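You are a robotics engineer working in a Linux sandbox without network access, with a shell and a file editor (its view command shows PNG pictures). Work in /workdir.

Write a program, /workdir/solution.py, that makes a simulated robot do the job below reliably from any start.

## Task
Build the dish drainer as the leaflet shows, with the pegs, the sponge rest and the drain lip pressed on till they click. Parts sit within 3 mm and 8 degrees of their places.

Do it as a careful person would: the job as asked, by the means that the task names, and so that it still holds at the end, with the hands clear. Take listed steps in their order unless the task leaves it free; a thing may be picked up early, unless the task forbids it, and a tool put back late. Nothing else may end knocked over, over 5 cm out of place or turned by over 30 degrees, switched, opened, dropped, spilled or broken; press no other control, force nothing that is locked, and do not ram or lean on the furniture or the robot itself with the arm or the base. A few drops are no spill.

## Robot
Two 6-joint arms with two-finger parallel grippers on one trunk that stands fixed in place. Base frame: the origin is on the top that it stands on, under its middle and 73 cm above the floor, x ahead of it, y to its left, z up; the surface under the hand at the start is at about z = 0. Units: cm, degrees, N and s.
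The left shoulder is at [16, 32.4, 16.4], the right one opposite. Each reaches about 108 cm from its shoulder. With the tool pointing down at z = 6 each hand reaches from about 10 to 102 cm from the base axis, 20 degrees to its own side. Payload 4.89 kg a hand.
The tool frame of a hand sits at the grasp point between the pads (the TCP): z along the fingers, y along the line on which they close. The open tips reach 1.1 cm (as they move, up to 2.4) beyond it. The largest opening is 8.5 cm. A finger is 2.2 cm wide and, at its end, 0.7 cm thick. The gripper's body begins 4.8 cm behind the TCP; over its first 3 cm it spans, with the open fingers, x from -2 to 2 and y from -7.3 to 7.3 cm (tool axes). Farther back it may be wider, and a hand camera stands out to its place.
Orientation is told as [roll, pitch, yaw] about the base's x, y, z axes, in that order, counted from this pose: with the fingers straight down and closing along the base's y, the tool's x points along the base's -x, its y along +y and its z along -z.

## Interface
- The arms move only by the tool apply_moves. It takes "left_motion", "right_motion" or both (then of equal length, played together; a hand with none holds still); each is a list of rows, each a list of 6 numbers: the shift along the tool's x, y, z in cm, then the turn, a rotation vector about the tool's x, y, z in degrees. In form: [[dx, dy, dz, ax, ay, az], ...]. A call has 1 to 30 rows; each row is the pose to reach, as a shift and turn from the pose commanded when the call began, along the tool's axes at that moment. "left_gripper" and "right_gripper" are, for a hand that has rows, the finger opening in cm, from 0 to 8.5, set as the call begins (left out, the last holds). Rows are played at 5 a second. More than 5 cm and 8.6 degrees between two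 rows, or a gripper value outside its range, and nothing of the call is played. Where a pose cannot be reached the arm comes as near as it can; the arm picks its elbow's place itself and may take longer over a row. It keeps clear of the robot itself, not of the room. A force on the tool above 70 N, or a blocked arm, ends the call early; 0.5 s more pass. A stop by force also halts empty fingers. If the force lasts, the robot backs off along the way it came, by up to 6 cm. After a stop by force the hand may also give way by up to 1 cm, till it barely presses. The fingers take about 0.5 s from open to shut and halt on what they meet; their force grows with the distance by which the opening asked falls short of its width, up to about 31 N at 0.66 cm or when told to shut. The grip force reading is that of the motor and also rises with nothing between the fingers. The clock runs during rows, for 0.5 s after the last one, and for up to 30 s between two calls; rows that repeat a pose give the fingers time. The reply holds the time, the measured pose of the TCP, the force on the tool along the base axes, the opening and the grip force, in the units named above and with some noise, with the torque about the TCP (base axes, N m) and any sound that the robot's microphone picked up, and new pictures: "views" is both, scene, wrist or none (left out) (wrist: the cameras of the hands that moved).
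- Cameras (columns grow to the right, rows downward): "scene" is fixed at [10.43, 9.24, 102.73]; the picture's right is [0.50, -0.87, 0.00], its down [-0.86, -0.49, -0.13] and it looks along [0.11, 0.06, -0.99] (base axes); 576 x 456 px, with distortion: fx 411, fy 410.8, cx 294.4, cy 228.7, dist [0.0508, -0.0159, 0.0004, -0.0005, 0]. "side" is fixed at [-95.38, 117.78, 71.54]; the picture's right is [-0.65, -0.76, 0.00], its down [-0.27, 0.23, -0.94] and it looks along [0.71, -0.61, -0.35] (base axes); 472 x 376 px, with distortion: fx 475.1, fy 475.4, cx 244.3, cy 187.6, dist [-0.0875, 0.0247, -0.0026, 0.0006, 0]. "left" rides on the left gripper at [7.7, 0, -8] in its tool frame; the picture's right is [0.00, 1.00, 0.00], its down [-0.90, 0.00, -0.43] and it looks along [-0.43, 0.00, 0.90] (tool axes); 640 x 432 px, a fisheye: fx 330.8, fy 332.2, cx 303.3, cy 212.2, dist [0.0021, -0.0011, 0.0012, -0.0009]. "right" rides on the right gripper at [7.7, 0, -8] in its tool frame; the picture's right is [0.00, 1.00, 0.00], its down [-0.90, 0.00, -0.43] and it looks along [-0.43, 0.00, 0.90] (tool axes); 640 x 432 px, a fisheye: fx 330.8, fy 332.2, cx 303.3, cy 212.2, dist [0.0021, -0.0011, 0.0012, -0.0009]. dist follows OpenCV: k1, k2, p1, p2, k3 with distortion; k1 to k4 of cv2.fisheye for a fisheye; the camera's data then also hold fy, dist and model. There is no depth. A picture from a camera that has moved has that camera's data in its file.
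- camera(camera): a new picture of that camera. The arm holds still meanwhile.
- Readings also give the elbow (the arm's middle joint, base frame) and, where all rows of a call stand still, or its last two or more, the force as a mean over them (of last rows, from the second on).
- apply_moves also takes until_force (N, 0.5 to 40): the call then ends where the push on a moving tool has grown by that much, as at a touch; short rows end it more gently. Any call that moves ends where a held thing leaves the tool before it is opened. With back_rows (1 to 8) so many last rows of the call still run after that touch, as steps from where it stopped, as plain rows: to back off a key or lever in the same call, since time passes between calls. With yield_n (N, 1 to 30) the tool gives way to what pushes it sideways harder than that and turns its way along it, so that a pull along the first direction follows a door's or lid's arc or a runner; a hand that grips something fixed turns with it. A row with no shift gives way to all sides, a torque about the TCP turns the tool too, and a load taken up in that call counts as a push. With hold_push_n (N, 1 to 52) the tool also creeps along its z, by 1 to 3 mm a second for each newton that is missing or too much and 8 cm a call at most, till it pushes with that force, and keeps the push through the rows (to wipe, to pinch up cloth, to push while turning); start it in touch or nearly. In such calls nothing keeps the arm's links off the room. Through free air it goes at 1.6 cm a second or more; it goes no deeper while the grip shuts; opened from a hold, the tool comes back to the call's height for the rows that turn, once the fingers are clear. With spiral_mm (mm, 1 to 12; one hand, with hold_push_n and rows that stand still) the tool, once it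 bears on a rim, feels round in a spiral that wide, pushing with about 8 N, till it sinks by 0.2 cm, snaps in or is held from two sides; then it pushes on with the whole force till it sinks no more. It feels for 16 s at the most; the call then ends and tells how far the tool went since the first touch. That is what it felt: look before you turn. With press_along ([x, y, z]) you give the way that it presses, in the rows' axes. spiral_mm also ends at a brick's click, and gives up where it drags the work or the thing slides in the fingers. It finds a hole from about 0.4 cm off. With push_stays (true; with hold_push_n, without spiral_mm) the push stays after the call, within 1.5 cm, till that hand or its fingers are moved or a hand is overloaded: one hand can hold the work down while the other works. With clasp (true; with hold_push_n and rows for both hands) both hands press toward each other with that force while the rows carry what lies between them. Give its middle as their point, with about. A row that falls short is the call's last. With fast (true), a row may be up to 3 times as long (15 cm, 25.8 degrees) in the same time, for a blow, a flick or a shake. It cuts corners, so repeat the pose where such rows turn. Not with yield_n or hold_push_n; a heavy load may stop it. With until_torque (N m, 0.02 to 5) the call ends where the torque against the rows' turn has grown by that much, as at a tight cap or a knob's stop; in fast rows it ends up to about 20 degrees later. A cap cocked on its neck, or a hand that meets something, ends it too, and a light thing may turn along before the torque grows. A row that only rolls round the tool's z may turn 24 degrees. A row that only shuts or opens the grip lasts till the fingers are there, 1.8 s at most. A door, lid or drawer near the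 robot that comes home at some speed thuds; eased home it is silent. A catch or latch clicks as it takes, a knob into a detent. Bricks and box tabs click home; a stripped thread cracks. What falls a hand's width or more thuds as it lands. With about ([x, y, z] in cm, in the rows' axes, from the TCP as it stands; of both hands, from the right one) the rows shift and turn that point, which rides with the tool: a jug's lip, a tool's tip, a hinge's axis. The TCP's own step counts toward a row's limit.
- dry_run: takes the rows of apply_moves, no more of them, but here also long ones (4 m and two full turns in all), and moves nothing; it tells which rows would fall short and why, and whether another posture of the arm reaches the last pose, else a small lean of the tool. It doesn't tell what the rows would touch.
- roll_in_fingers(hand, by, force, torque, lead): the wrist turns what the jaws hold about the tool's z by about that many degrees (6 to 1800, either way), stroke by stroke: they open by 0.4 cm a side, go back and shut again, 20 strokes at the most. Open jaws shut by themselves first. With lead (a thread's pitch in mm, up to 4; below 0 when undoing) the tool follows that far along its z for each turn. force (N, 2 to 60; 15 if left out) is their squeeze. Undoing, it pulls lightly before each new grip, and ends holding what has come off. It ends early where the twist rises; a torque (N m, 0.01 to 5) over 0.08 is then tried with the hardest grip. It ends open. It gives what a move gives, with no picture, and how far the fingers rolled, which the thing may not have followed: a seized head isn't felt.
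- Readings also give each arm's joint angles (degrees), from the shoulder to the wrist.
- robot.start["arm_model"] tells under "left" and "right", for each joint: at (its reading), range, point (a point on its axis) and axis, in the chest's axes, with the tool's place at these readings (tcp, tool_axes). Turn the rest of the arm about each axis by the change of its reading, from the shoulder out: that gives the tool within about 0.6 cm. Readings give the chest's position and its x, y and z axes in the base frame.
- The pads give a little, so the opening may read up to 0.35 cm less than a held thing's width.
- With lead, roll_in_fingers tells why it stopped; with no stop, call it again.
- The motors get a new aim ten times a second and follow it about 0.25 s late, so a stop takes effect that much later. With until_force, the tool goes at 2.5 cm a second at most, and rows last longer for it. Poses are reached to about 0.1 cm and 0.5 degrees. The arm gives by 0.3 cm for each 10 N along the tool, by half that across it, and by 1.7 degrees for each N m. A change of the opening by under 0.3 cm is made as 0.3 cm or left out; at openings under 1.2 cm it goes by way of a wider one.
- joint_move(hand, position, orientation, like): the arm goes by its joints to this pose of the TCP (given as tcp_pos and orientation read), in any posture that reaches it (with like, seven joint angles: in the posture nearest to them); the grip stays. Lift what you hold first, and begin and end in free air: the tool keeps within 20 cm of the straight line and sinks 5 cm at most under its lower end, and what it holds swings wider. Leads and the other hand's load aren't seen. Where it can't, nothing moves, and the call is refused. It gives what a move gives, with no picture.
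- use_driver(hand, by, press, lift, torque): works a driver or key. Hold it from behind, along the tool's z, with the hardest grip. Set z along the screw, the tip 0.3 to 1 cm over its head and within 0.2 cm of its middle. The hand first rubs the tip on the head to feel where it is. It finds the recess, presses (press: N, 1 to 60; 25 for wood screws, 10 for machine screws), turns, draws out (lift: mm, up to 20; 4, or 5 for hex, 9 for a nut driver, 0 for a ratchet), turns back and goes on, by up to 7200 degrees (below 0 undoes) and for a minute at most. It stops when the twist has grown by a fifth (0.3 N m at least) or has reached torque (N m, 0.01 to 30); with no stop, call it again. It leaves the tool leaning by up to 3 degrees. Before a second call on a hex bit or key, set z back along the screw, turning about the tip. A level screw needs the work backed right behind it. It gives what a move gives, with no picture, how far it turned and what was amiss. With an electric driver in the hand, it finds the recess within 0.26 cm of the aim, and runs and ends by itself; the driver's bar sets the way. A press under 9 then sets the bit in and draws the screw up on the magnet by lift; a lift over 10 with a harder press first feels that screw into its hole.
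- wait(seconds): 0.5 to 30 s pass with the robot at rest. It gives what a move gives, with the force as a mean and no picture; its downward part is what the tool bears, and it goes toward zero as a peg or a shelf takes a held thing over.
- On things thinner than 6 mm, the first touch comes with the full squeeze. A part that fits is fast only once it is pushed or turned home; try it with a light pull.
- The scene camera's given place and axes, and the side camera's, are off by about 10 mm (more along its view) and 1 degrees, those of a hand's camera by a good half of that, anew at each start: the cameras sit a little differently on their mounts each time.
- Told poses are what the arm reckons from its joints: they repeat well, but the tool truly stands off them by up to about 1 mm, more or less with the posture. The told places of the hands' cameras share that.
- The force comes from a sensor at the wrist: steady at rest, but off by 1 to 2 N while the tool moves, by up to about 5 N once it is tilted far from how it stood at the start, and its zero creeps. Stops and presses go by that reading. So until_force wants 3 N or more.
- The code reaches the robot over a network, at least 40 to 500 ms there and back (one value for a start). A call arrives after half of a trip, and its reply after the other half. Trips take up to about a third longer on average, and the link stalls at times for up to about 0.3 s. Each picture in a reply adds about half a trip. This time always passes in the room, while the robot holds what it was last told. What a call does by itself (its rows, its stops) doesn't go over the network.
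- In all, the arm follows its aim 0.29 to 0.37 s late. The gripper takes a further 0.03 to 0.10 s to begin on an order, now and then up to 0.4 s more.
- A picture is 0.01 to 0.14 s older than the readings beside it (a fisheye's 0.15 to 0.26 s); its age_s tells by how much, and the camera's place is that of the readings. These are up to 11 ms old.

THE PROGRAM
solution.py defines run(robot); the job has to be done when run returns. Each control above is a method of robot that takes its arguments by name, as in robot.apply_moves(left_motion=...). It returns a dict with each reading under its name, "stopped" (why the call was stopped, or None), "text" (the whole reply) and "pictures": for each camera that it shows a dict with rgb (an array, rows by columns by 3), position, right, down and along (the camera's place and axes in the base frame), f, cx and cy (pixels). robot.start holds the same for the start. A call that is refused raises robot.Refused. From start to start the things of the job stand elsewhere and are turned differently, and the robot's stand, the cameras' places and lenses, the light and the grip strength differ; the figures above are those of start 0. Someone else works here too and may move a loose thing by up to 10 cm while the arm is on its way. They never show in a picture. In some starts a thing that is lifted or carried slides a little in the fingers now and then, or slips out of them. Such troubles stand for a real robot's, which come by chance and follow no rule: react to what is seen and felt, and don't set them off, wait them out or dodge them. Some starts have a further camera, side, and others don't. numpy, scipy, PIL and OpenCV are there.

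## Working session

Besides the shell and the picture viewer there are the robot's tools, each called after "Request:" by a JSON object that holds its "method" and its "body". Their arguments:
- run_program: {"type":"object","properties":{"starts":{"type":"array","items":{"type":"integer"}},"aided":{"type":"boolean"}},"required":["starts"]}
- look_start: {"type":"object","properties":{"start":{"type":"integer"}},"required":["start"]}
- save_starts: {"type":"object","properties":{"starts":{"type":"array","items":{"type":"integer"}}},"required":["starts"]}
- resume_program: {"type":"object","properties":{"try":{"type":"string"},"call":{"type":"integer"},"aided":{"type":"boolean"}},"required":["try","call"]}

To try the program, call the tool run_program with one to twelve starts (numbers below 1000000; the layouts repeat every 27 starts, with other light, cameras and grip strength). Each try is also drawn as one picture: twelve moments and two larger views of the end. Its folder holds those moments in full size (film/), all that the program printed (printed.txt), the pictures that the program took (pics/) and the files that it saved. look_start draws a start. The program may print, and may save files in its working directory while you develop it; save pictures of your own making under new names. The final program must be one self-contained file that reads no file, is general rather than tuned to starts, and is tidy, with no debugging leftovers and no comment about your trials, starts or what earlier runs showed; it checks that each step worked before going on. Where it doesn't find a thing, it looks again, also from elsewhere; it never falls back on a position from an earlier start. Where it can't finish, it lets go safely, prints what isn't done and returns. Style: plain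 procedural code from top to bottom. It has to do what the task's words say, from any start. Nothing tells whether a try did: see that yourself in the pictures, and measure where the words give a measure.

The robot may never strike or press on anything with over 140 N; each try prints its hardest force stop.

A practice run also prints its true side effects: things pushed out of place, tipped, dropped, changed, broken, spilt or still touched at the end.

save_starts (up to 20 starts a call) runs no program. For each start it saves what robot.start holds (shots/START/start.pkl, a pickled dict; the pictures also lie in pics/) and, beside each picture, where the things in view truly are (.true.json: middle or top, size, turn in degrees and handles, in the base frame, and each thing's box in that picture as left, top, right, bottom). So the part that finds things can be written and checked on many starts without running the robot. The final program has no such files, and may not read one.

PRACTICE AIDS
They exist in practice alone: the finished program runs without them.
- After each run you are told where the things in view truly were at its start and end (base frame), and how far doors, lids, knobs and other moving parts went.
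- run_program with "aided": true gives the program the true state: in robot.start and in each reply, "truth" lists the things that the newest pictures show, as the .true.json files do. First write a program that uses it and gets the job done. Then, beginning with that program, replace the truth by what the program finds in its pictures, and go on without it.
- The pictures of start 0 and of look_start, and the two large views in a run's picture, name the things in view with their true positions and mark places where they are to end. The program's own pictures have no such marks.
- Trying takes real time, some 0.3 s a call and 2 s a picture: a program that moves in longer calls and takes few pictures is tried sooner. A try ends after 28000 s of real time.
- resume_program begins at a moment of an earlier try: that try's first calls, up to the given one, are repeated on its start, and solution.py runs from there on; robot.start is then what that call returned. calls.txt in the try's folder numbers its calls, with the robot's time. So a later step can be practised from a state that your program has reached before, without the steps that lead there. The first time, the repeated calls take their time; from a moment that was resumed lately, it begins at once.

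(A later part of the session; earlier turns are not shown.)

```bash
cd /workdir && cat src/e_robot.py src/f_find.py; cat tail.py inj_tail.py mk.py
```

```text
# ---------------------------------------------------------------- what is where

class Trouble(Exception):
    """A step did not go as planned."""


class Lost(Trouble):
    """A thing was sought everywhere in vain."""


def tool_pose(job, hand):
    pose = frame(job["last"][hand + "_tcp_pos"])
    pose[:3, :3] = Rotation.from_euler("xyz", job["last"][hand + "_orientation"], degrees=True).as_matrix()
    return pose @ DOWN


def gap_of(job, hand):
    return min(max(job["last"][hand + "_finger_gap"], 0), 8.5)


def kind_of(name):
    return name.split()[0]


def carrier_of(job, name):
    """The thing that a part stands in, or the part itself."""
    return job["things"][name]["on"] or name


def riders(job, name):
    return [other for other, thing in job["things"].items() if thing["on"] == name]


def located(job):
    """The things whose places are known."""
    return [name for name in job["things"] if job["things"][carrier_of(job, name)]["pose"] is not None]


def place_of(job, name):
    thing = job["things"][name]
    return place_of(job, thing["on"]) @ thing["pose"] if thing["on"] else thing["pose"]


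def obstacles(job, without=()):
    """The mast, the things, the walls behind and beside the leaflet, and the odds and ends to the left of the pack."""
    known = located(job)
    x, y = place_of(job, "leaflet")[:2, 3] if "leaflet" in known else (0, 50)
    room = MAST + [box(max(70, x + 11) + 100, 0, 100, 300, 0, 120), box(0, min(-60, y - 74) - 100, 300, 100, 0, 120),
                   box(36, place_of(job, "pack")[1, 3] + 51 if "pack" in known else 55, 11, 30, 0, 15)]
    room += [box(60, 0, 17, 60, 0, 28)] * ("leaflet" not in known)
    return [(np.eye(4), room)] + [(place_of(job, name), BULK[kind_of(name)]) for name in known if name not in without]


def holding(job, hand):
    return job["held"] is not None and job["held"]["hand"] == hand


def held_place(job):
    return tool_pose(job, job["held"]["hand"]) @ job["held"]["pose"]


def part_balls(name, pose):
    """Small balls along the edges of a part."""
    edges = SHAPES[kind_of(name)]["edges"]
    points = moved(pose, edges[::len(edges) // 50 + 1, :3])
    return np.c_[points, np.full(len(points), 0.4)]


def load_of(job, hand):
    return part_balls(job["held"]["name"], job["held"]["pose"]) if holding(job, hand) else NO_LOAD


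# ---------------------------------------------------------------- moving and looking

def rows_for(job, hand, poses):
    """The rows that lead through the poses; their turns run on past half a circle."""
    back, rows = inverse(tool_pose(job, hand)), [np.zeros(6)]
    for pose in poses:
        row = as_row(back @ pose)
        if np.linalg.norm(row[3:] - rows[-1][3:]) > 180:
            row[3:] -= 360 * unit(row[3:])
        rows.append(row)
    return np.array(rows[1:]).tolist()


def play(job, hand, poses, gap=None, **options):
    """Move through the poses; returns why the robot stopped early, or None."""
    if gap is not None:
        options[hand + "_gripper"] = float(gap)
    for first in range(0, max(len(poses) - 1, 1), 29):
        if first and distance_between(tool_pose(job, hand), poses[first]) > 1:
            return "out of reach"
        options[hand + "_motion"] = rows_for(job, hand, poses[first:first + 30])
        job["last"], job["busy"] = job["robot"].apply_moves(**options), hand
        job["heard"] += str(job["last"].get("heard", ""))
        held, stopped = job["held"], job["last"]["stopped"]
        if held and ("left the tool" in str(stopped) or gap_of(job, held["hand"]) < held["width"] / 2):
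            passed = np.argmin([distance_between(pose, tool_pose(job, hand)) for pose in poses])
            tool = poses[max(passed - 2, 0)] if hand == held["hand"] else tool_pose(job, held["hand"])
            job["held"], job["missed at"] = None, moved(tool @ held["pose"], SHAPES[kind_of(held["name"])]["middle"])
            raise Trouble(f"the {held['name']} slipped out of the fingers")
        if stopped:
            return stopped
    return None


def follow(job, hand, poses, gap=None):
    """Move through the poses and make sure that the last one is reached."""
    stopped = play(job, hand, poses, gap)
    miss = as_row(inverse(poses[-1]) @ tool_pose(job, hand))
    if stopped or np.linalg.norm(miss[:3]) > 1 or np.linalg.norm(miss[3:]) > 3:
        raise Trouble(f"the {hand} hand did not get through: {stopped or 'out of reach'}")


def glide(job, hand, end, step=1.5):
    follow(job, hand, straight(tool_pose(job, hand), end, step) + [end] * 2)


def rise(job, hand, height):
    end = raised(tool_pose(job, hand), height)
    play(job, hand, straight(tool_pose(job, hand), end, 1.5) + [end])


def lowered(job, hand, goal, force=4, step=0.25):
    """Go down to the pose slowly; tells whether something was touched on the way."""
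    return bool(play(job, hand, straight(tool_pose(job, hand), goal, step) + [goal] * 2, until_force=force))


def press(job, hand, force, rows=8, **options):
    """Push straight down with this force."""
    tool = tool_pose(job, hand)
    return play(job, hand, [tool] * rows, hold_push_n=force, press_along=(-tool[2, :3]).tolist(), **options)


def set_fingers(job, hand, gap):
    play(job, hand, [tool_pose(job, hand)] * 3, gap)


def in_reach(job, hand, ways):
    """Whether the robot's own dry run passes these ways, one after the other."""
    poses = [pose for way in ways for pose in way[::-1][::len(way) // 12 + 1][::-1]]
    try:
        return "short" not in job["robot"].dry_run(**{hand + "_motion": rows_for(job, hand, poses)})["text"]
    except job["robot"].Refused:
        return False


def way_to(job, hand, end, other_tool, gap=0):
    """A way to the pose that is clear of the things, the room and the robot, or None."""
    things = obstacles(job)
    if holding(job, other_hand(hand)):
        things.append((other_tool @ job["held"]["pose"], BULK[kind_of(job["held"]["name"])]))
    lack, way = route(hand, tool_pose(job, hand), end, max(gap, gap_of(job, hand)), things, other_tool, load_of(job, hand))
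    return way if lack < 0.15 else None


def travel(job, hand, end, gap=None):
    way = way_to(job, hand, end, tool_pose(job, other_hand(hand)), gap or 0)
    if not way:
        raise Trouble(f"no clear way for the {hand} hand")
    follow(job, hand, way, gap)


def heading_of(job, hand):
    """How many degrees to the left the arm's first joint is turned."""
    return INWARD[hand] * job["last"][hand + "_joint angles"][0]


def stance(hand, heading, reach, height, pitch=0):
    """A tool pose in the plane of the arm at that heading."""
    return level(*FEET[hand], heading) @ level(reach, 13.4 * INWARD[hand], height) @ frame(turn=Y * pitch) @ DOWN


def free_headings(job, hand, margin):
    """How far the arm can swing to either side before its bulky shoulder comes that near to a thing."""
    swings = heading_of(job, hand) + np.outer((-1, 1), np.arange(200))
    angles = np.radians(swings.reshape(-1, 1) + 90 * INWARD[hand])
    shoulders = FEET[hand] + np.dstack([13.2 * np.cos(angles), 13.2 * np.sin(angles), 16.4 + 0 * angles])
    room = box_gaps(shoulders, 8.6, obstacles(job)).reshape(2, -1)
    free = np.cumprod(room >= np.minimum(margin, np.maximum.accumulate(room, 1)), 1).sum(1)
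    return swings[0, free[0] - 1], swings[1, free[1] - 1]


def parking_poses(job, hand):
    """Poses with the arm drawn in and up that it can swing to."""
    headings = np.clip(INWARD[hand] * np.array([-20, 0, 25, 55, -45, 90, -90]), *free_headings(job, hand, job["margin"]))
    poses = [stance(hand, heading, 20, 56) for heading in dict.fromkeys(headings)]
    room = clearance(hand, poses, 8.5, obstacles(job), stance(other_hand(hand), 0, 20, 56))
    return [pose for pose, free in zip(poses, room) if free > 0]


def park(job, hand):
    for pose in parking_poses(job, hand):
        if stands_at(job, hand, pose):
            return
        way = way_to(job, hand, pose, tool_pose(job, other_hand(hand)))
        if way:
            return follow(job, hand, way)


def stands_at(job, hand, pose):
    return np.linalg.norm(tool_pose(job, hand)[:3, 3] - pose[:3, 3]) < 2


def step_aside(job, hand, parked):
    """Bring the idle arm to this parking pose; tells whether there was a way."""
    if not stands_at(job, hand, parked):
        other = other_hand(hand)
        way = way_to(job, hand, parked, tool_pose(job, other))
        if not way:
            park(job, other)
            way = way_to(job, hand, parked, tool_pose(job, other))
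        if way:
            follow(job, hand, way)
    return stands_at(job, hand, parked)


def look(job, hand):
    play(job, hand, [tool_pose(job, hand)], views="wrist")
    view = make_view(job["last"]["pictures"][hand], tool_pose(job, hand), job["mounts"][hand])
    view["hand"], view["hidden"] = hand, [(tool_pose(job, each), gripper_solids(gap_of(job, each))) for each in HANDS]
    if job["held"]:
        view["hidden"].append((held_place(job), SHAPES[kind_of(job["held"]["name"])]["solids"]))
    return view


def look_from(job, hand, ends):
    """A list with the view from the first of these poses that can be reached; empty if there is none."""
    other, gap = other_hand(hand), None if holding(job, hand) else 8.5
    for parked in sorted(parking_poses(job, other), key=lambda pose: not stands_at(job, other, pose)):
        room = clearance(hand, ends, 8.5, obstacles(job), parked, load_of(job, hand))
        for end in [end for end, free in zip(ends, room) if free > 1.5][:3]:
            if way_to(job, hand, end, parked, gap or 0) and step_aside(job, other, parked):
                way = way_to(job, hand, end, tool_pose(job, other), gap or 0)
                if way and not play(job, hand, way, gap):
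                    return [look(job, hand)]
    return []


def aimed(job, hand, point, distance, roll, pitch):
    """The tool pose from which the camera looks at the point; roll counts from the direction out from the arm's foot."""
    offset = point - FEET[hand]
    pose = frame(turn=Z * (np.degrees(np.arctan2(offset[1], offset[0])) + roll)) @ frame(turn=Y * pitch) @ DOWN
    return frame(point - moved(pose @ job["mounts"][hand], Z * distance)) @ pose


def nearer_hand(job, point):
    return min(job["hands"], key=lambda hand: abs(np.linalg.norm(point - FEET[hand]) - 45))


def look_around(job, point, distance, rolls, hand=None):
    """Views of a spot from several sides, with the given hand's camera or else the handier one."""
    first = hand if hand in job["hands"] else nearer_hand(job, point)
    views = []
    for hand in sorted(job["hands"], key=lambda each: each != first):
        for roll in rolls[len(views):]:
            views += look_from(job, hand, [aimed(job, hand, point, distance * more, roll + turn, pitch)
                                           for more in (1, 1.2, 1.5) for pitch in (10, -5, 25, -20) for turn in (0, 25, -25, 180)])
    return views


# ---------------------------------------------------------------- finding things

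# Colour, its height and size; then how far to slide from there, in what steps, how far to turn, in what steps.
SIGNS = {"base": ("pale", 2, 16, 8, 0.5, 360, 3),
         "pack": ("teal", 11.4, 1.8, 6, 0.4, 360, 5), "stand": ("pale", 7, 4, 2.5, 0.3, 180, 8),
         "holder": ("teal", 5.5, 6, 3, 0.3, 90, 6), "lip": ("orange", 0.8, 5, 1.5, 0.25, 360, 8),
         "rest": ("pale", 2.2, 5.5, 2, 0.25, 180, 6)}
FIXTURES = [box(*FEET[hand][:2], 6.5, 6.5, 0, 22) for hand in HANDS] + [box(-2, 0, 6, 4.5, 0, 12)]
# Two rounds of high places for the right hand to look from (mirrored for the left): x, y, z, yaw, pitch.
LOOKOUTS = ([(37, -15, 50, 0, 28), (36, -5, 48, 0, -25), (37, -42, 50, 0, 28)],
            [(42, -30, 44, -60, 15), (40, 0, 44, 60, 10), (30, -25, 44, 0, -15), (50, -40, 44, 50, 20), (28, -10, 44, 0, 28)])


def ensemble(job, name):
    """The shape of a thing with what stands on it, and its coloured patches."""
    members = [(kind_of(name), np.zeros(3))] + [(kind_of(n), job["things"][n]["pose"][:3, 3]) for n in riders(job, name)]
    model = joined([(SHAPES[kind], offset) for kind, offset in members])
    carrier, above = {"pack": ("peg", 10.1), "stand": ("divider", 2)}.get(name, (kind_of(name), -1))
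    points = SHAPES[carrier]["edges"][:, :3]
    patches = [points[points[:, 2] > above] + offset for kind, offset in members if kind == carrier]
    return (dict(model, edges=SHAPES["base"]["edges"]) if name == "base" else model), patches


def veiled(job, view, name):
    """The view, knowing that the robot and the other things hide some of it."""
    others = [other for other in located(job) if name not in (other, job["things"][other]["on"])]
    return dict(view, hidden=view["hidden"] + [(np.eye(4), FIXTURES)]
                + [(place_of(job, other), SHAPES[kind_of(other)]["solids"] or BULK[other] * (other == "leaflet")) for other in others])


def echoes(name, pose):
    """The pose, and those with which it is easily confused: the pack looks much the same one place along its row."""
    return [pose @ level(x, 0, 0) for x in ((0, -3.6, 3.6) if name == "pack" else (0,))]


def find(job, name, views):
    """The best match for a thing anywhere in the views, as (merit, pose)."""
    colour, height, size, radius, step, symmetry, turn = SIGNS[name]
    (model, patches), others = ensemble(job, name), obstacles(job, [name, *riders(job, name), *LOOSE[1:], "divider"])

    def judged(view, pose):
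        inside, around = colour_shares(view, colour, [moved(pose, patch) for patch in patches])
        free = name == "pack" or box_gaps(moved(pose, [[Z]]), 0, others)[0] > 0.5
        whole = in_picture(view, project(view, moved(pose, model["edges"][:, :3]))).mean()
        return support([view], model, pose)[0] * (inside - around) * np.sqrt(whole) * (1 if free else 0.5), pose

    found = []
    for view in views:
        merit, best = best_of(judged(view, pose) for seed in seeds(view, colour, height, size)[:3 if size > 10 else 8]
                              for _, pose in search(view, model, level(*seed[:2], 0), radius, np.arange(0, symmetry, turn), step, keep=2))
        if merit > 0.1:
            found += [judged(view, refine([view], model, pose)) for pose in echoes(name, best)]
    return best_of(found)


def find_leaflet(views):
    """The leaflet stands at the back and faces the robot."""
    found = [match for view in views for y in (-36, -12, 12, 36)
             for match in search(view, SHAPES["leaflet"], level(58, y, 0, -90), 12, np.arange(-30, 31, 2), 0.5, keep=2)]
    return best_of(found)


def recognise(job, names, views, merits):
    """Note where the views show these things more clearly than so far."""
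    for name in [name for name in names if merits.get(name, 0) < 0.5]:
        seen = [veiled(job, dict(view, camera=view["tool"] @ job["mounts"][view["hand"]]), name) for view in views]
        merit, pose = find_leaflet(seen) if name == "leaflet" else find(job, name, seen)
        if merit > merits.get(name, 0.3) and all(merit > merits[other] or np.linalg.norm((place_of(job, other) - pose)[:3, 3]) > 4
                                                 for other in merits):
            merits[name], job["things"][name]["pose"] = merit, pose


def first_looks(job):
    """Views of the table that need no swing of the shoulders, as these could brush things near the arms' feet."""
    views = []
    for hand in HANDS:
        heading = heading_of(job, hand)
        for pitch in (0, 28, -25):
            lack, way = route(hand, tool_pose(job, hand), stance(hand, heading, 35, 50, pitch), 8.5, [], tool_pose(job, other_hand(hand)))
            if lack <= 0 and not play(job, hand, way, 8.5):
                views.append(look(job, hand))
    return views


def survey(job, names, views):
    """Look over the table till these things are found, beginning with the given views; returns those that were not."""
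    merits = {}
    for spots, hand in [((), None)] + [(spots, hand) for spots in LOOKOUTS for hand in HANDS[::-1]]:
        for x, y, z, yaw, pitch in spots:
            views += look_from(job, hand, [level(x, INWARD[hand] * y, z, INWARD[hand] * yaw) @ frame(turn=Y * pitch) @ DOWN])
        recognise(job, names, views, merits)
        if len(merits) == len(names) and min(merits.values()) > (0.38 if hand == "left" else 0.45):
            break
        views = []
    return [name for name in names if name not in merits]


def find_again(job, name, near):
    """Look for a thing that stands on the table, first near that point; tells whether it was found."""
    return not survey(job, [name], look_around(job, near * (1, 1, 0) + 3 * Z, 36, [0], job["busy"]))


def calibrate_camera(job, hand):
    """Look at the base from several sides to learn how the hand's camera really sits; tells whether that worked."""
    base, model, views = place_of(job, "base"), SHAPES["base"], []
    middle = moved(base, (-2, 0, 2))
    for roll, pitch, distance, aside in ((-90, 10, 28, 9), (-25, 25, 35, -9), (-25, 15, 28, 11), (40, 0, 27, -9), (110, 10, 29, 0)):
        ends = [aimed(job, hand, middle, distance + more, roll + turn, pitch + lean) @ frame(Y * aside)
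                for more in (0, 5, 12) for lean in (0, -15, 15, -30) for turn in (0, 20, -20)]
        for view in look_from(job, hand, ends):
            view = veiled(job, view, "base")
            fits = [refine([view], model, pose, np.full(6, 1.5), (5, 4, 2.5, 2)) for height in np.arange(-2, 2.1, 0.8)
                    for _, pose in search(view, model, raised(base, height), 3.5, np.arange(-3, 4), 0.25, keep=1)]
            fit, view["base"] = best_of((support([view], model, pose)[0], pose) for pose in fits)
            views += [view] * int(fit > 0.55)
    if len(views) < 3:
        return False
    mount, base = calibrate(views, job["mounts"][hand], base)
    if min(support([view], model, base)[0] for view in views) < 0.45:
        return False
    job["mounts"][hand], job["things"]["base"]["pose"] = mount, base
    return True


def locate(job, name, view, reach=1.5):
    """Fit a thing near where it was last seen; tells whether it is there. The farther off, the clearer it has to be."""
    view, (model, _), guess = veiled(job, view, name), ensemble(job, name), place_of(job, name)
    found = search(view, model, guess, reach, np.arange(-8, 9, 2), 0.15, keep=3)
    for start in [guess] + echoes(name, best_of(found + [(0, guess)])[1])[1:]:
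        pose = refine([view], model, start, reaches=(6, 4, 2.5, 2))
        found.append((support([view], model, pose)[0], pose))
    merit, pose = best_of((fit - min(0.33 + 0.15 * distance_between(guess, pose), 0.48), pose) for fit, pose in found)
    if merit > 0:
        job["things"][name]["pose"] = pose
    return merit > 0


def ribbing(view, pose):
    """How clearly ribs show in the middle of the holder's inner walls at +y and -y."""
    x, z = np.meshgrid(np.arange(-2, 2.01, 0.05), np.arange(6.4, 7.6, 0.05))
    eye, total = moved(inverse(pose), view["camera"][:3, 3]), 0
    for side in (1, -1):
        wall = moved(pose, np.dstack([x, np.full_like(x, side * 2.38), z]))
        if side * eye[1] < 1.5 and unhidden(view, wall).all():
            profile = np.log(sample(view["image"], project(view, wall)).mean((0, 2)) + 10)[None]
            ripple = np.abs(cv2.GaussianBlur(profile, (0, 0), 1) - cv2.GaussianBlur(profile, (0, 0), 4))[0]
            total += ripple[np.abs(x[0]) < 0.75].mean() - ripple[(np.abs(x[0]) > 0.9) & (np.abs(x[0]) < 1.8)].mean()
    return total


# ================================================================ DEVELOPMENT TAIL
import pickle, time, base64, traceback, copy
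np.set_printoptions(precision=2, suppress=True, linewidth=190)
DEV = {"log": [], "calls": 0, "states": [], "stack": [], "job": None}
STATE = None
DEV["lines"] = []
def P(*a): DEV["lines"].append(f"[{DEV['calls']:3d} {DEV['job']['last']['time_s'] if DEV['job'] else 0:6.1f}] " + " ".join(map(str, a)))
class Counting:
    def __init__(s, r): s.r = r; s.start = r.start; s.Refused = r.Refused
    def __getattr__(s, n):
        f = getattr(s.r, n)
        def g(**k):
            DEV["calls"] += 1
            r = f(**k)
            if "truth" in r and r["truth"]: DEV["truth"] = r["truth"]
            if n == "dry_run": DEV["dry"] = r["text"]
            if n == "apply_moves":
                h = "left" if "left_motion" in k else "right"
                opts = {a: b for a, b in k.items() if not a.endswith("_motion") and a not in ("views", "press_along")}
                if r["stopped"] or r.get("heard") or "reach" in r["text"] or set(opts) - {h + "_gripper"} or opts.get(h + "_gripper") == 0:
                    P("   ", h[0], opts, "p", r[h + "_tcp_pos"], "F", r.get(h + "_mean force", r[h + "_wrist_force"]), "gap", r[h + "_finger_gap"], "|", (r["stopped"] or "")[:170], "heard " + str(r["heard"]) if r.get("heard") else "", "OUT-OF-REACH " + r["text"][max(0, r["text"].find("out of reach") - 60):][:260].replace("\n", " ") if "out of reach" in r["text"] else "")
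            return r
        return g
def snap(job): return copy.deepcopy({k: v for k, v in job.items() if k not in ("robot", "last")})
def wrap(name, before=None, after=None):
    if name not in globals(): return
    f = globals()[name]
    def g(*a, **k):
        if before: before(*a, **k)
        DEV["stack"].append(name)
        try: r = f(*a, **k)
        except Trouble as e:
            if not hasattr(e, "told"): e.told = 1; P("TROUBLE", DEV.get("part"), "in", name, e)
            raise
        finally: DEV["stack"].pop()
        if after: after(r, *a, **k)
        return r
    globals()[name] = g
def flat(p): return None if p is None else np.r_[p[:3, 3], yaw_of(p), tilt_of(p)]
def after_look(v, job, hand):
    pic = job["last"]["pictures"][hand]
    DEV["log"].append(dict(call=DEV["calls"], tag="/".join(DEV["stack"][-2:]) + " " + DEV.get("part", ""), cam=hand, pic={k: x for k, x in pic.items() if k != "rgb"}, mount=job["mounts"][hand], last={k: x for k, x in job["last"].items() if k not in ("pictures", "text")}, state=snap(job)))
    v["entry"] = DEV["log"][-1]; v["entry"]["truth"] = job["last"].get("truth")
def before_assemble(job, name, *a):
    DEV["part"] = name; DEV["states"].append((DEV["calls"], name, snap(job))); P("=====", name, "cpu %.0f" % time.process_time())
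def before_held(job, view): DEV["held0"] = job["held"]["pose"]
def after_held(r, job, view):
    held, r, name = DEV["held0"], job["held"]["pose"], job["held"]["name"]
    view["entry"].update(held0=held, held=r, name=name)
    P("  held", as_row(r @ inverse(held)), "tip", r[:3, 3] - held[:3, 3], "sup %.2f %d" % support([dict(view, hidden=view["hidden"][:2])], SHAPES[kind_of(name)], view["tool"] @ r))
    if job["last"].get("truth"):
        k = kind_of(name); b = BULK[k][0]; mid = moved(view["tool"] @ held, (b[0] + b[1]) / 2)
        c = [t for t in job["last"]["truth"] if t["name"].endswith(k)]
        if c:
            t = min(c, key=lambda t: np.linalg.norm(t["centre"] - mid)); d = view["tool"][:3, :3].T @ (t["centre"] - mid)
            P("  TRUE-prior (tool axes)", d, "tilt", t["tilt"], "prior tilt %.1f" % tilt_of(view["tool"] @ held), "SLID" if np.abs(d).max() > 0.3 or t["tilt"] > 3 else "")
def after_sitting(r, job, name, view):
    view["entry"].setdefault("located", {})[name] = place_of(job, name) @ r[1]
    P("  sitting", name, "%.2f" % r[0], as_row(r[1]))
CENTRES = {"lip": (0, 0, 0.8), "rest": (0, 0, 1.4), "holder": (0, 0, 4.3), "divider": (0, 0, 5.1), "hoop": (0, 0, 4.45), "peg": (0, 0, 5.9)}
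def verdict(job):
    job["last"] = job["robot"].apply_moves(left_motion=[[0] * 6], views="both"); T = job["last"].get("truth")
    if not T: return
    b = [t for t in T if t["name"] == "drainer base"]
    if not b: return P("END no base in truth")
    B = level(*b[0]["centre"][:2], 0, b[0]["yaw"]); out = []
    for k, spots in SEATS.items():
        for sp in spots:
            m = moved(B, np.add(sp, CENTRES[k])); c = [t for t in T if t["name"].endswith(k)]
            t = min(c, key=lambda t: np.linalg.norm(t["centre"] - m)) if c else None
            out.append(k[:2] + ("?" if t is None else "%.0f" % (10 * np.linalg.norm(t["centre"] - m)) + ("/%d" % t["tilt"] if t["tilt"] > 1 else "")))
    P("END mm", " ".join(out))
def before_locate(job, name, *a): DEV["was"] = job["things"][name]["pose"]
def after_locate(r, job, name, view, *a):
    now = job["things"][name]["pose"]; view["entry"].setdefault("located", {})[name] = now
    P("  locate", name, r, flat(now), "moved", as_row(inverse(DEV["was"]) @ now)[[0, 1, 5]], "sup %.2f %d" % support([veiled(job, view, name)], ensemble(job, name)[0], now))
wrap("look", after=after_look)
wrap("assemble", before_assemble)
wrap("measure_held", before_held, after_held)
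wrap("sitting", after=after_sitting)
wrap("in_reach", after=lambda r, *a: r or P("  NOT IN REACH", DEV["dry"][:200]))
wrap("ribbing", after=lambda r, *a: P("  ribs %.0f" % (1000 * r)))
wrap("locate", before_locate, after_locate)
wrap("find", after=lambda r, job, name, views: P("  find", name, "%.2f" % r[0], flat(r[1])))
wrap("find_leaflet", after=lambda r, views: P("  find leaflet %.2f" % r[0], flat(r[1])))
wrap("calibrate_camera", after=lambda r, job, hand: P("  mount", r, hand, as_row(job["mounts"][hand]), "base", flat(place_of(job, "base"))))
wrap("pick", lambda job, name, plan: P("  pick", name, plan["hand"], "lean", plan["lean"], "w", plan["width"], "cost %.1f" % plan["cost"]))
wrap("hunt", after=lambda r, job, name, views, spot: P("  hunt", name, spot, "%.2f" % r[0], flat(r[1]), "mid", moved(r[1], CENTRES[kind_of(name)]), "true", [(t["centre"], t["tilt"]) for t in DEV.get("truth", []) if t["name"].endswith(kind_of(name)) and np.linalg.norm(t["centre"] - moved(r[1], CENTRES[kind_of(name)])) < 6]))
def after_study(r, job, *a):
    k = kind_of(job["held"]["name"]); m = moved(held_place(job), CENTRES[k]); P("  study", as_row(job["held"]["pose"] @ job["held"]["grip"]), "true-mid", [(t["centre"] - m, t["tilt"]) for t in DEV.get("truth", []) if t["name"].endswith(k) and np.linalg.norm(t["centre"] - m) < 3], "tilt %.1f" % tilt_of(held_place(job)))
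wrap("study_held", after=after_study)
for n in ("recover", "find_fallen", "take_lying", "hand_over", "shift", "put_back", "push_home", "review", "aim_anew", "show_held", "let_go", "return_to"): wrap(n, (lambda n: lambda *a: P("  >>", n, "STEP" if n in ("take_lying", "shift", "put_back", "push_home", "return_to") else "", "cpu %.0f" % time.process_time()))(n))
for n in ("insert", "align", "travel", "follow", "survey", "inspect_holder", "straighten", "first_looks", "look_from", "check_seat", "fetch"): wrap(n)
exec(open_extra) if (open_extra := globals().get("EXTRA")) else None
_begin = begin
def begin(robot):
    if STATE:
        job = pickle.loads(base64.b64decode(STATE)); job.update(robot=robot, last=robot.start); globals()["take_stock"] = lambda job: None
    else: job = _begin(robot)
    DEV["job"] = job; return job
_run = run
def run(robot):
    try: _run(Counting(robot)); verdict(DEV["job"])
    except Exception: print(traceback.format_exc()[-700:])
    finally:
        P("END cpu %.0f" % time.process_time())
        open("full.txt", "w").write("\n".join(DEV["lines"])); print("\n".join(l[:150] for l in DEV["lines"] if "TROUBLE" in l or "END" in l or "STEP" in l or "blocked" in l))
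        pickle.dump({"log": DEV["log"], "states": DEV["states"]}, open("log.pkl", "wb"))

# ---- fault injection: open the fingers during a carry
_carry = carry
def carry(job, place):
    name = job["held"]["name"]; DEV.setdefault("dropped", set())
    key = int(abs(DEV["job"]["robot"].start["left_tcp_pos"][0]) * 100 + abs(DEV["job"]["robot"].start["right_tcp_pos"][1]) * 100)
    if name in DROPS and name not in DEV["dropped"] and "spot" in job["held"]:
        DEV["dropped"].add(name); hand = job["held"]["hand"]; rng = np.random.default_rng(key + len(DEV["dropped"]) + SEED)
        way = way_to(job, hand, place @ inverse(job["held"]["pose"]), tool_pose(job, other_hand(hand)))
        k = rng.integers(1, max(2, len(way) - 4)); play(job, hand, way[:k]); held = job["held"]
        job["last"] = job["robot"].apply_moves(**{hand + "_motion": rows_for(job, hand, way[k:k + 3]), hand + "_gripper": min(held["open"] + 1, 8.5)})
        job["held"], job["missed at"] = None, moved(way[k] @ held["pose"], SHAPES[kind_of(name)]["middle"])
        raise Trouble("INJECTED drop at %s" % job["missed at"])
    return _carry(job, place)
"""mk.py            -> dev build;  mk.py RUN PART -> dev build resuming at that part;  mk.py final -> clean build"""
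import os,sys,glob,pickle,base64
src=''.join(open(f).read() for f in sorted(glob.glob('/workdir/src/*.py')))
if sys.argv[1:]!=['final']:
    tail=open('/workdir/tail.py').read()
    if len(sys.argv)>2:
        D=pickle.load(open(sorted(glob.glob(f'/workdir/runs/{sys.argv[1]}*/log.pkl'),key=len)[0],'rb'))
        c,n,st=[s for s in D['states'] if s[1]==sys.argv[2]][int(sys.argv[3]) if len(sys.argv)>3 else 0]
        tail=tail.replace('STATE = None',f'STATE = {base64.b64encode(pickle.dumps(st))!r}; DEV["calls"] = {c}'); print('resume at call',c)
    src+=tail
    if os.environ.get('DROPS'): src+=f"\nDROPS = {os.environ['DROPS'].split(',')!r}; SEED = {os.environ.get('SEED',0)}\n"+open('/workdir/inj_tail.py').read()
    if os.environ.get('EXTRA'): src+=open('/workdir/'+os.environ['EXTRA']).read()
compile(src,'solution.py','exec'); open('/workdir/solution.py','w').write(src)
```

```bash
cd /workdir && cat > inj2.py <<'EOF'

_begin2 = begin
def begin(robot):
    key = int(abs(robot.start["left_tcp_pos"][0]) * 100 + abs(robot.start["right_tcp_pos"][1]) * 100)
    DROPS[:] = [("lip", "rest", "holder")[key % 3], ("divider", "divider", "hoop 3", "peg 2")[key // 3 % 4]]
    return _begin2(robot)
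EOF
DROPS="x" SEED=3 EXTRA=inj2.py python mk.py && grep -n '"hoop \|"peg \|HOMES' src/b_shapes.py | head
```

```text
10:HOMES = {f"{kind} {number}": {"on": "pack", "pose": level(x, y, 0.4)}
12:HOMES["divider"] = {"on": "stand", "pose": level(0, 0, 0.4)}
```

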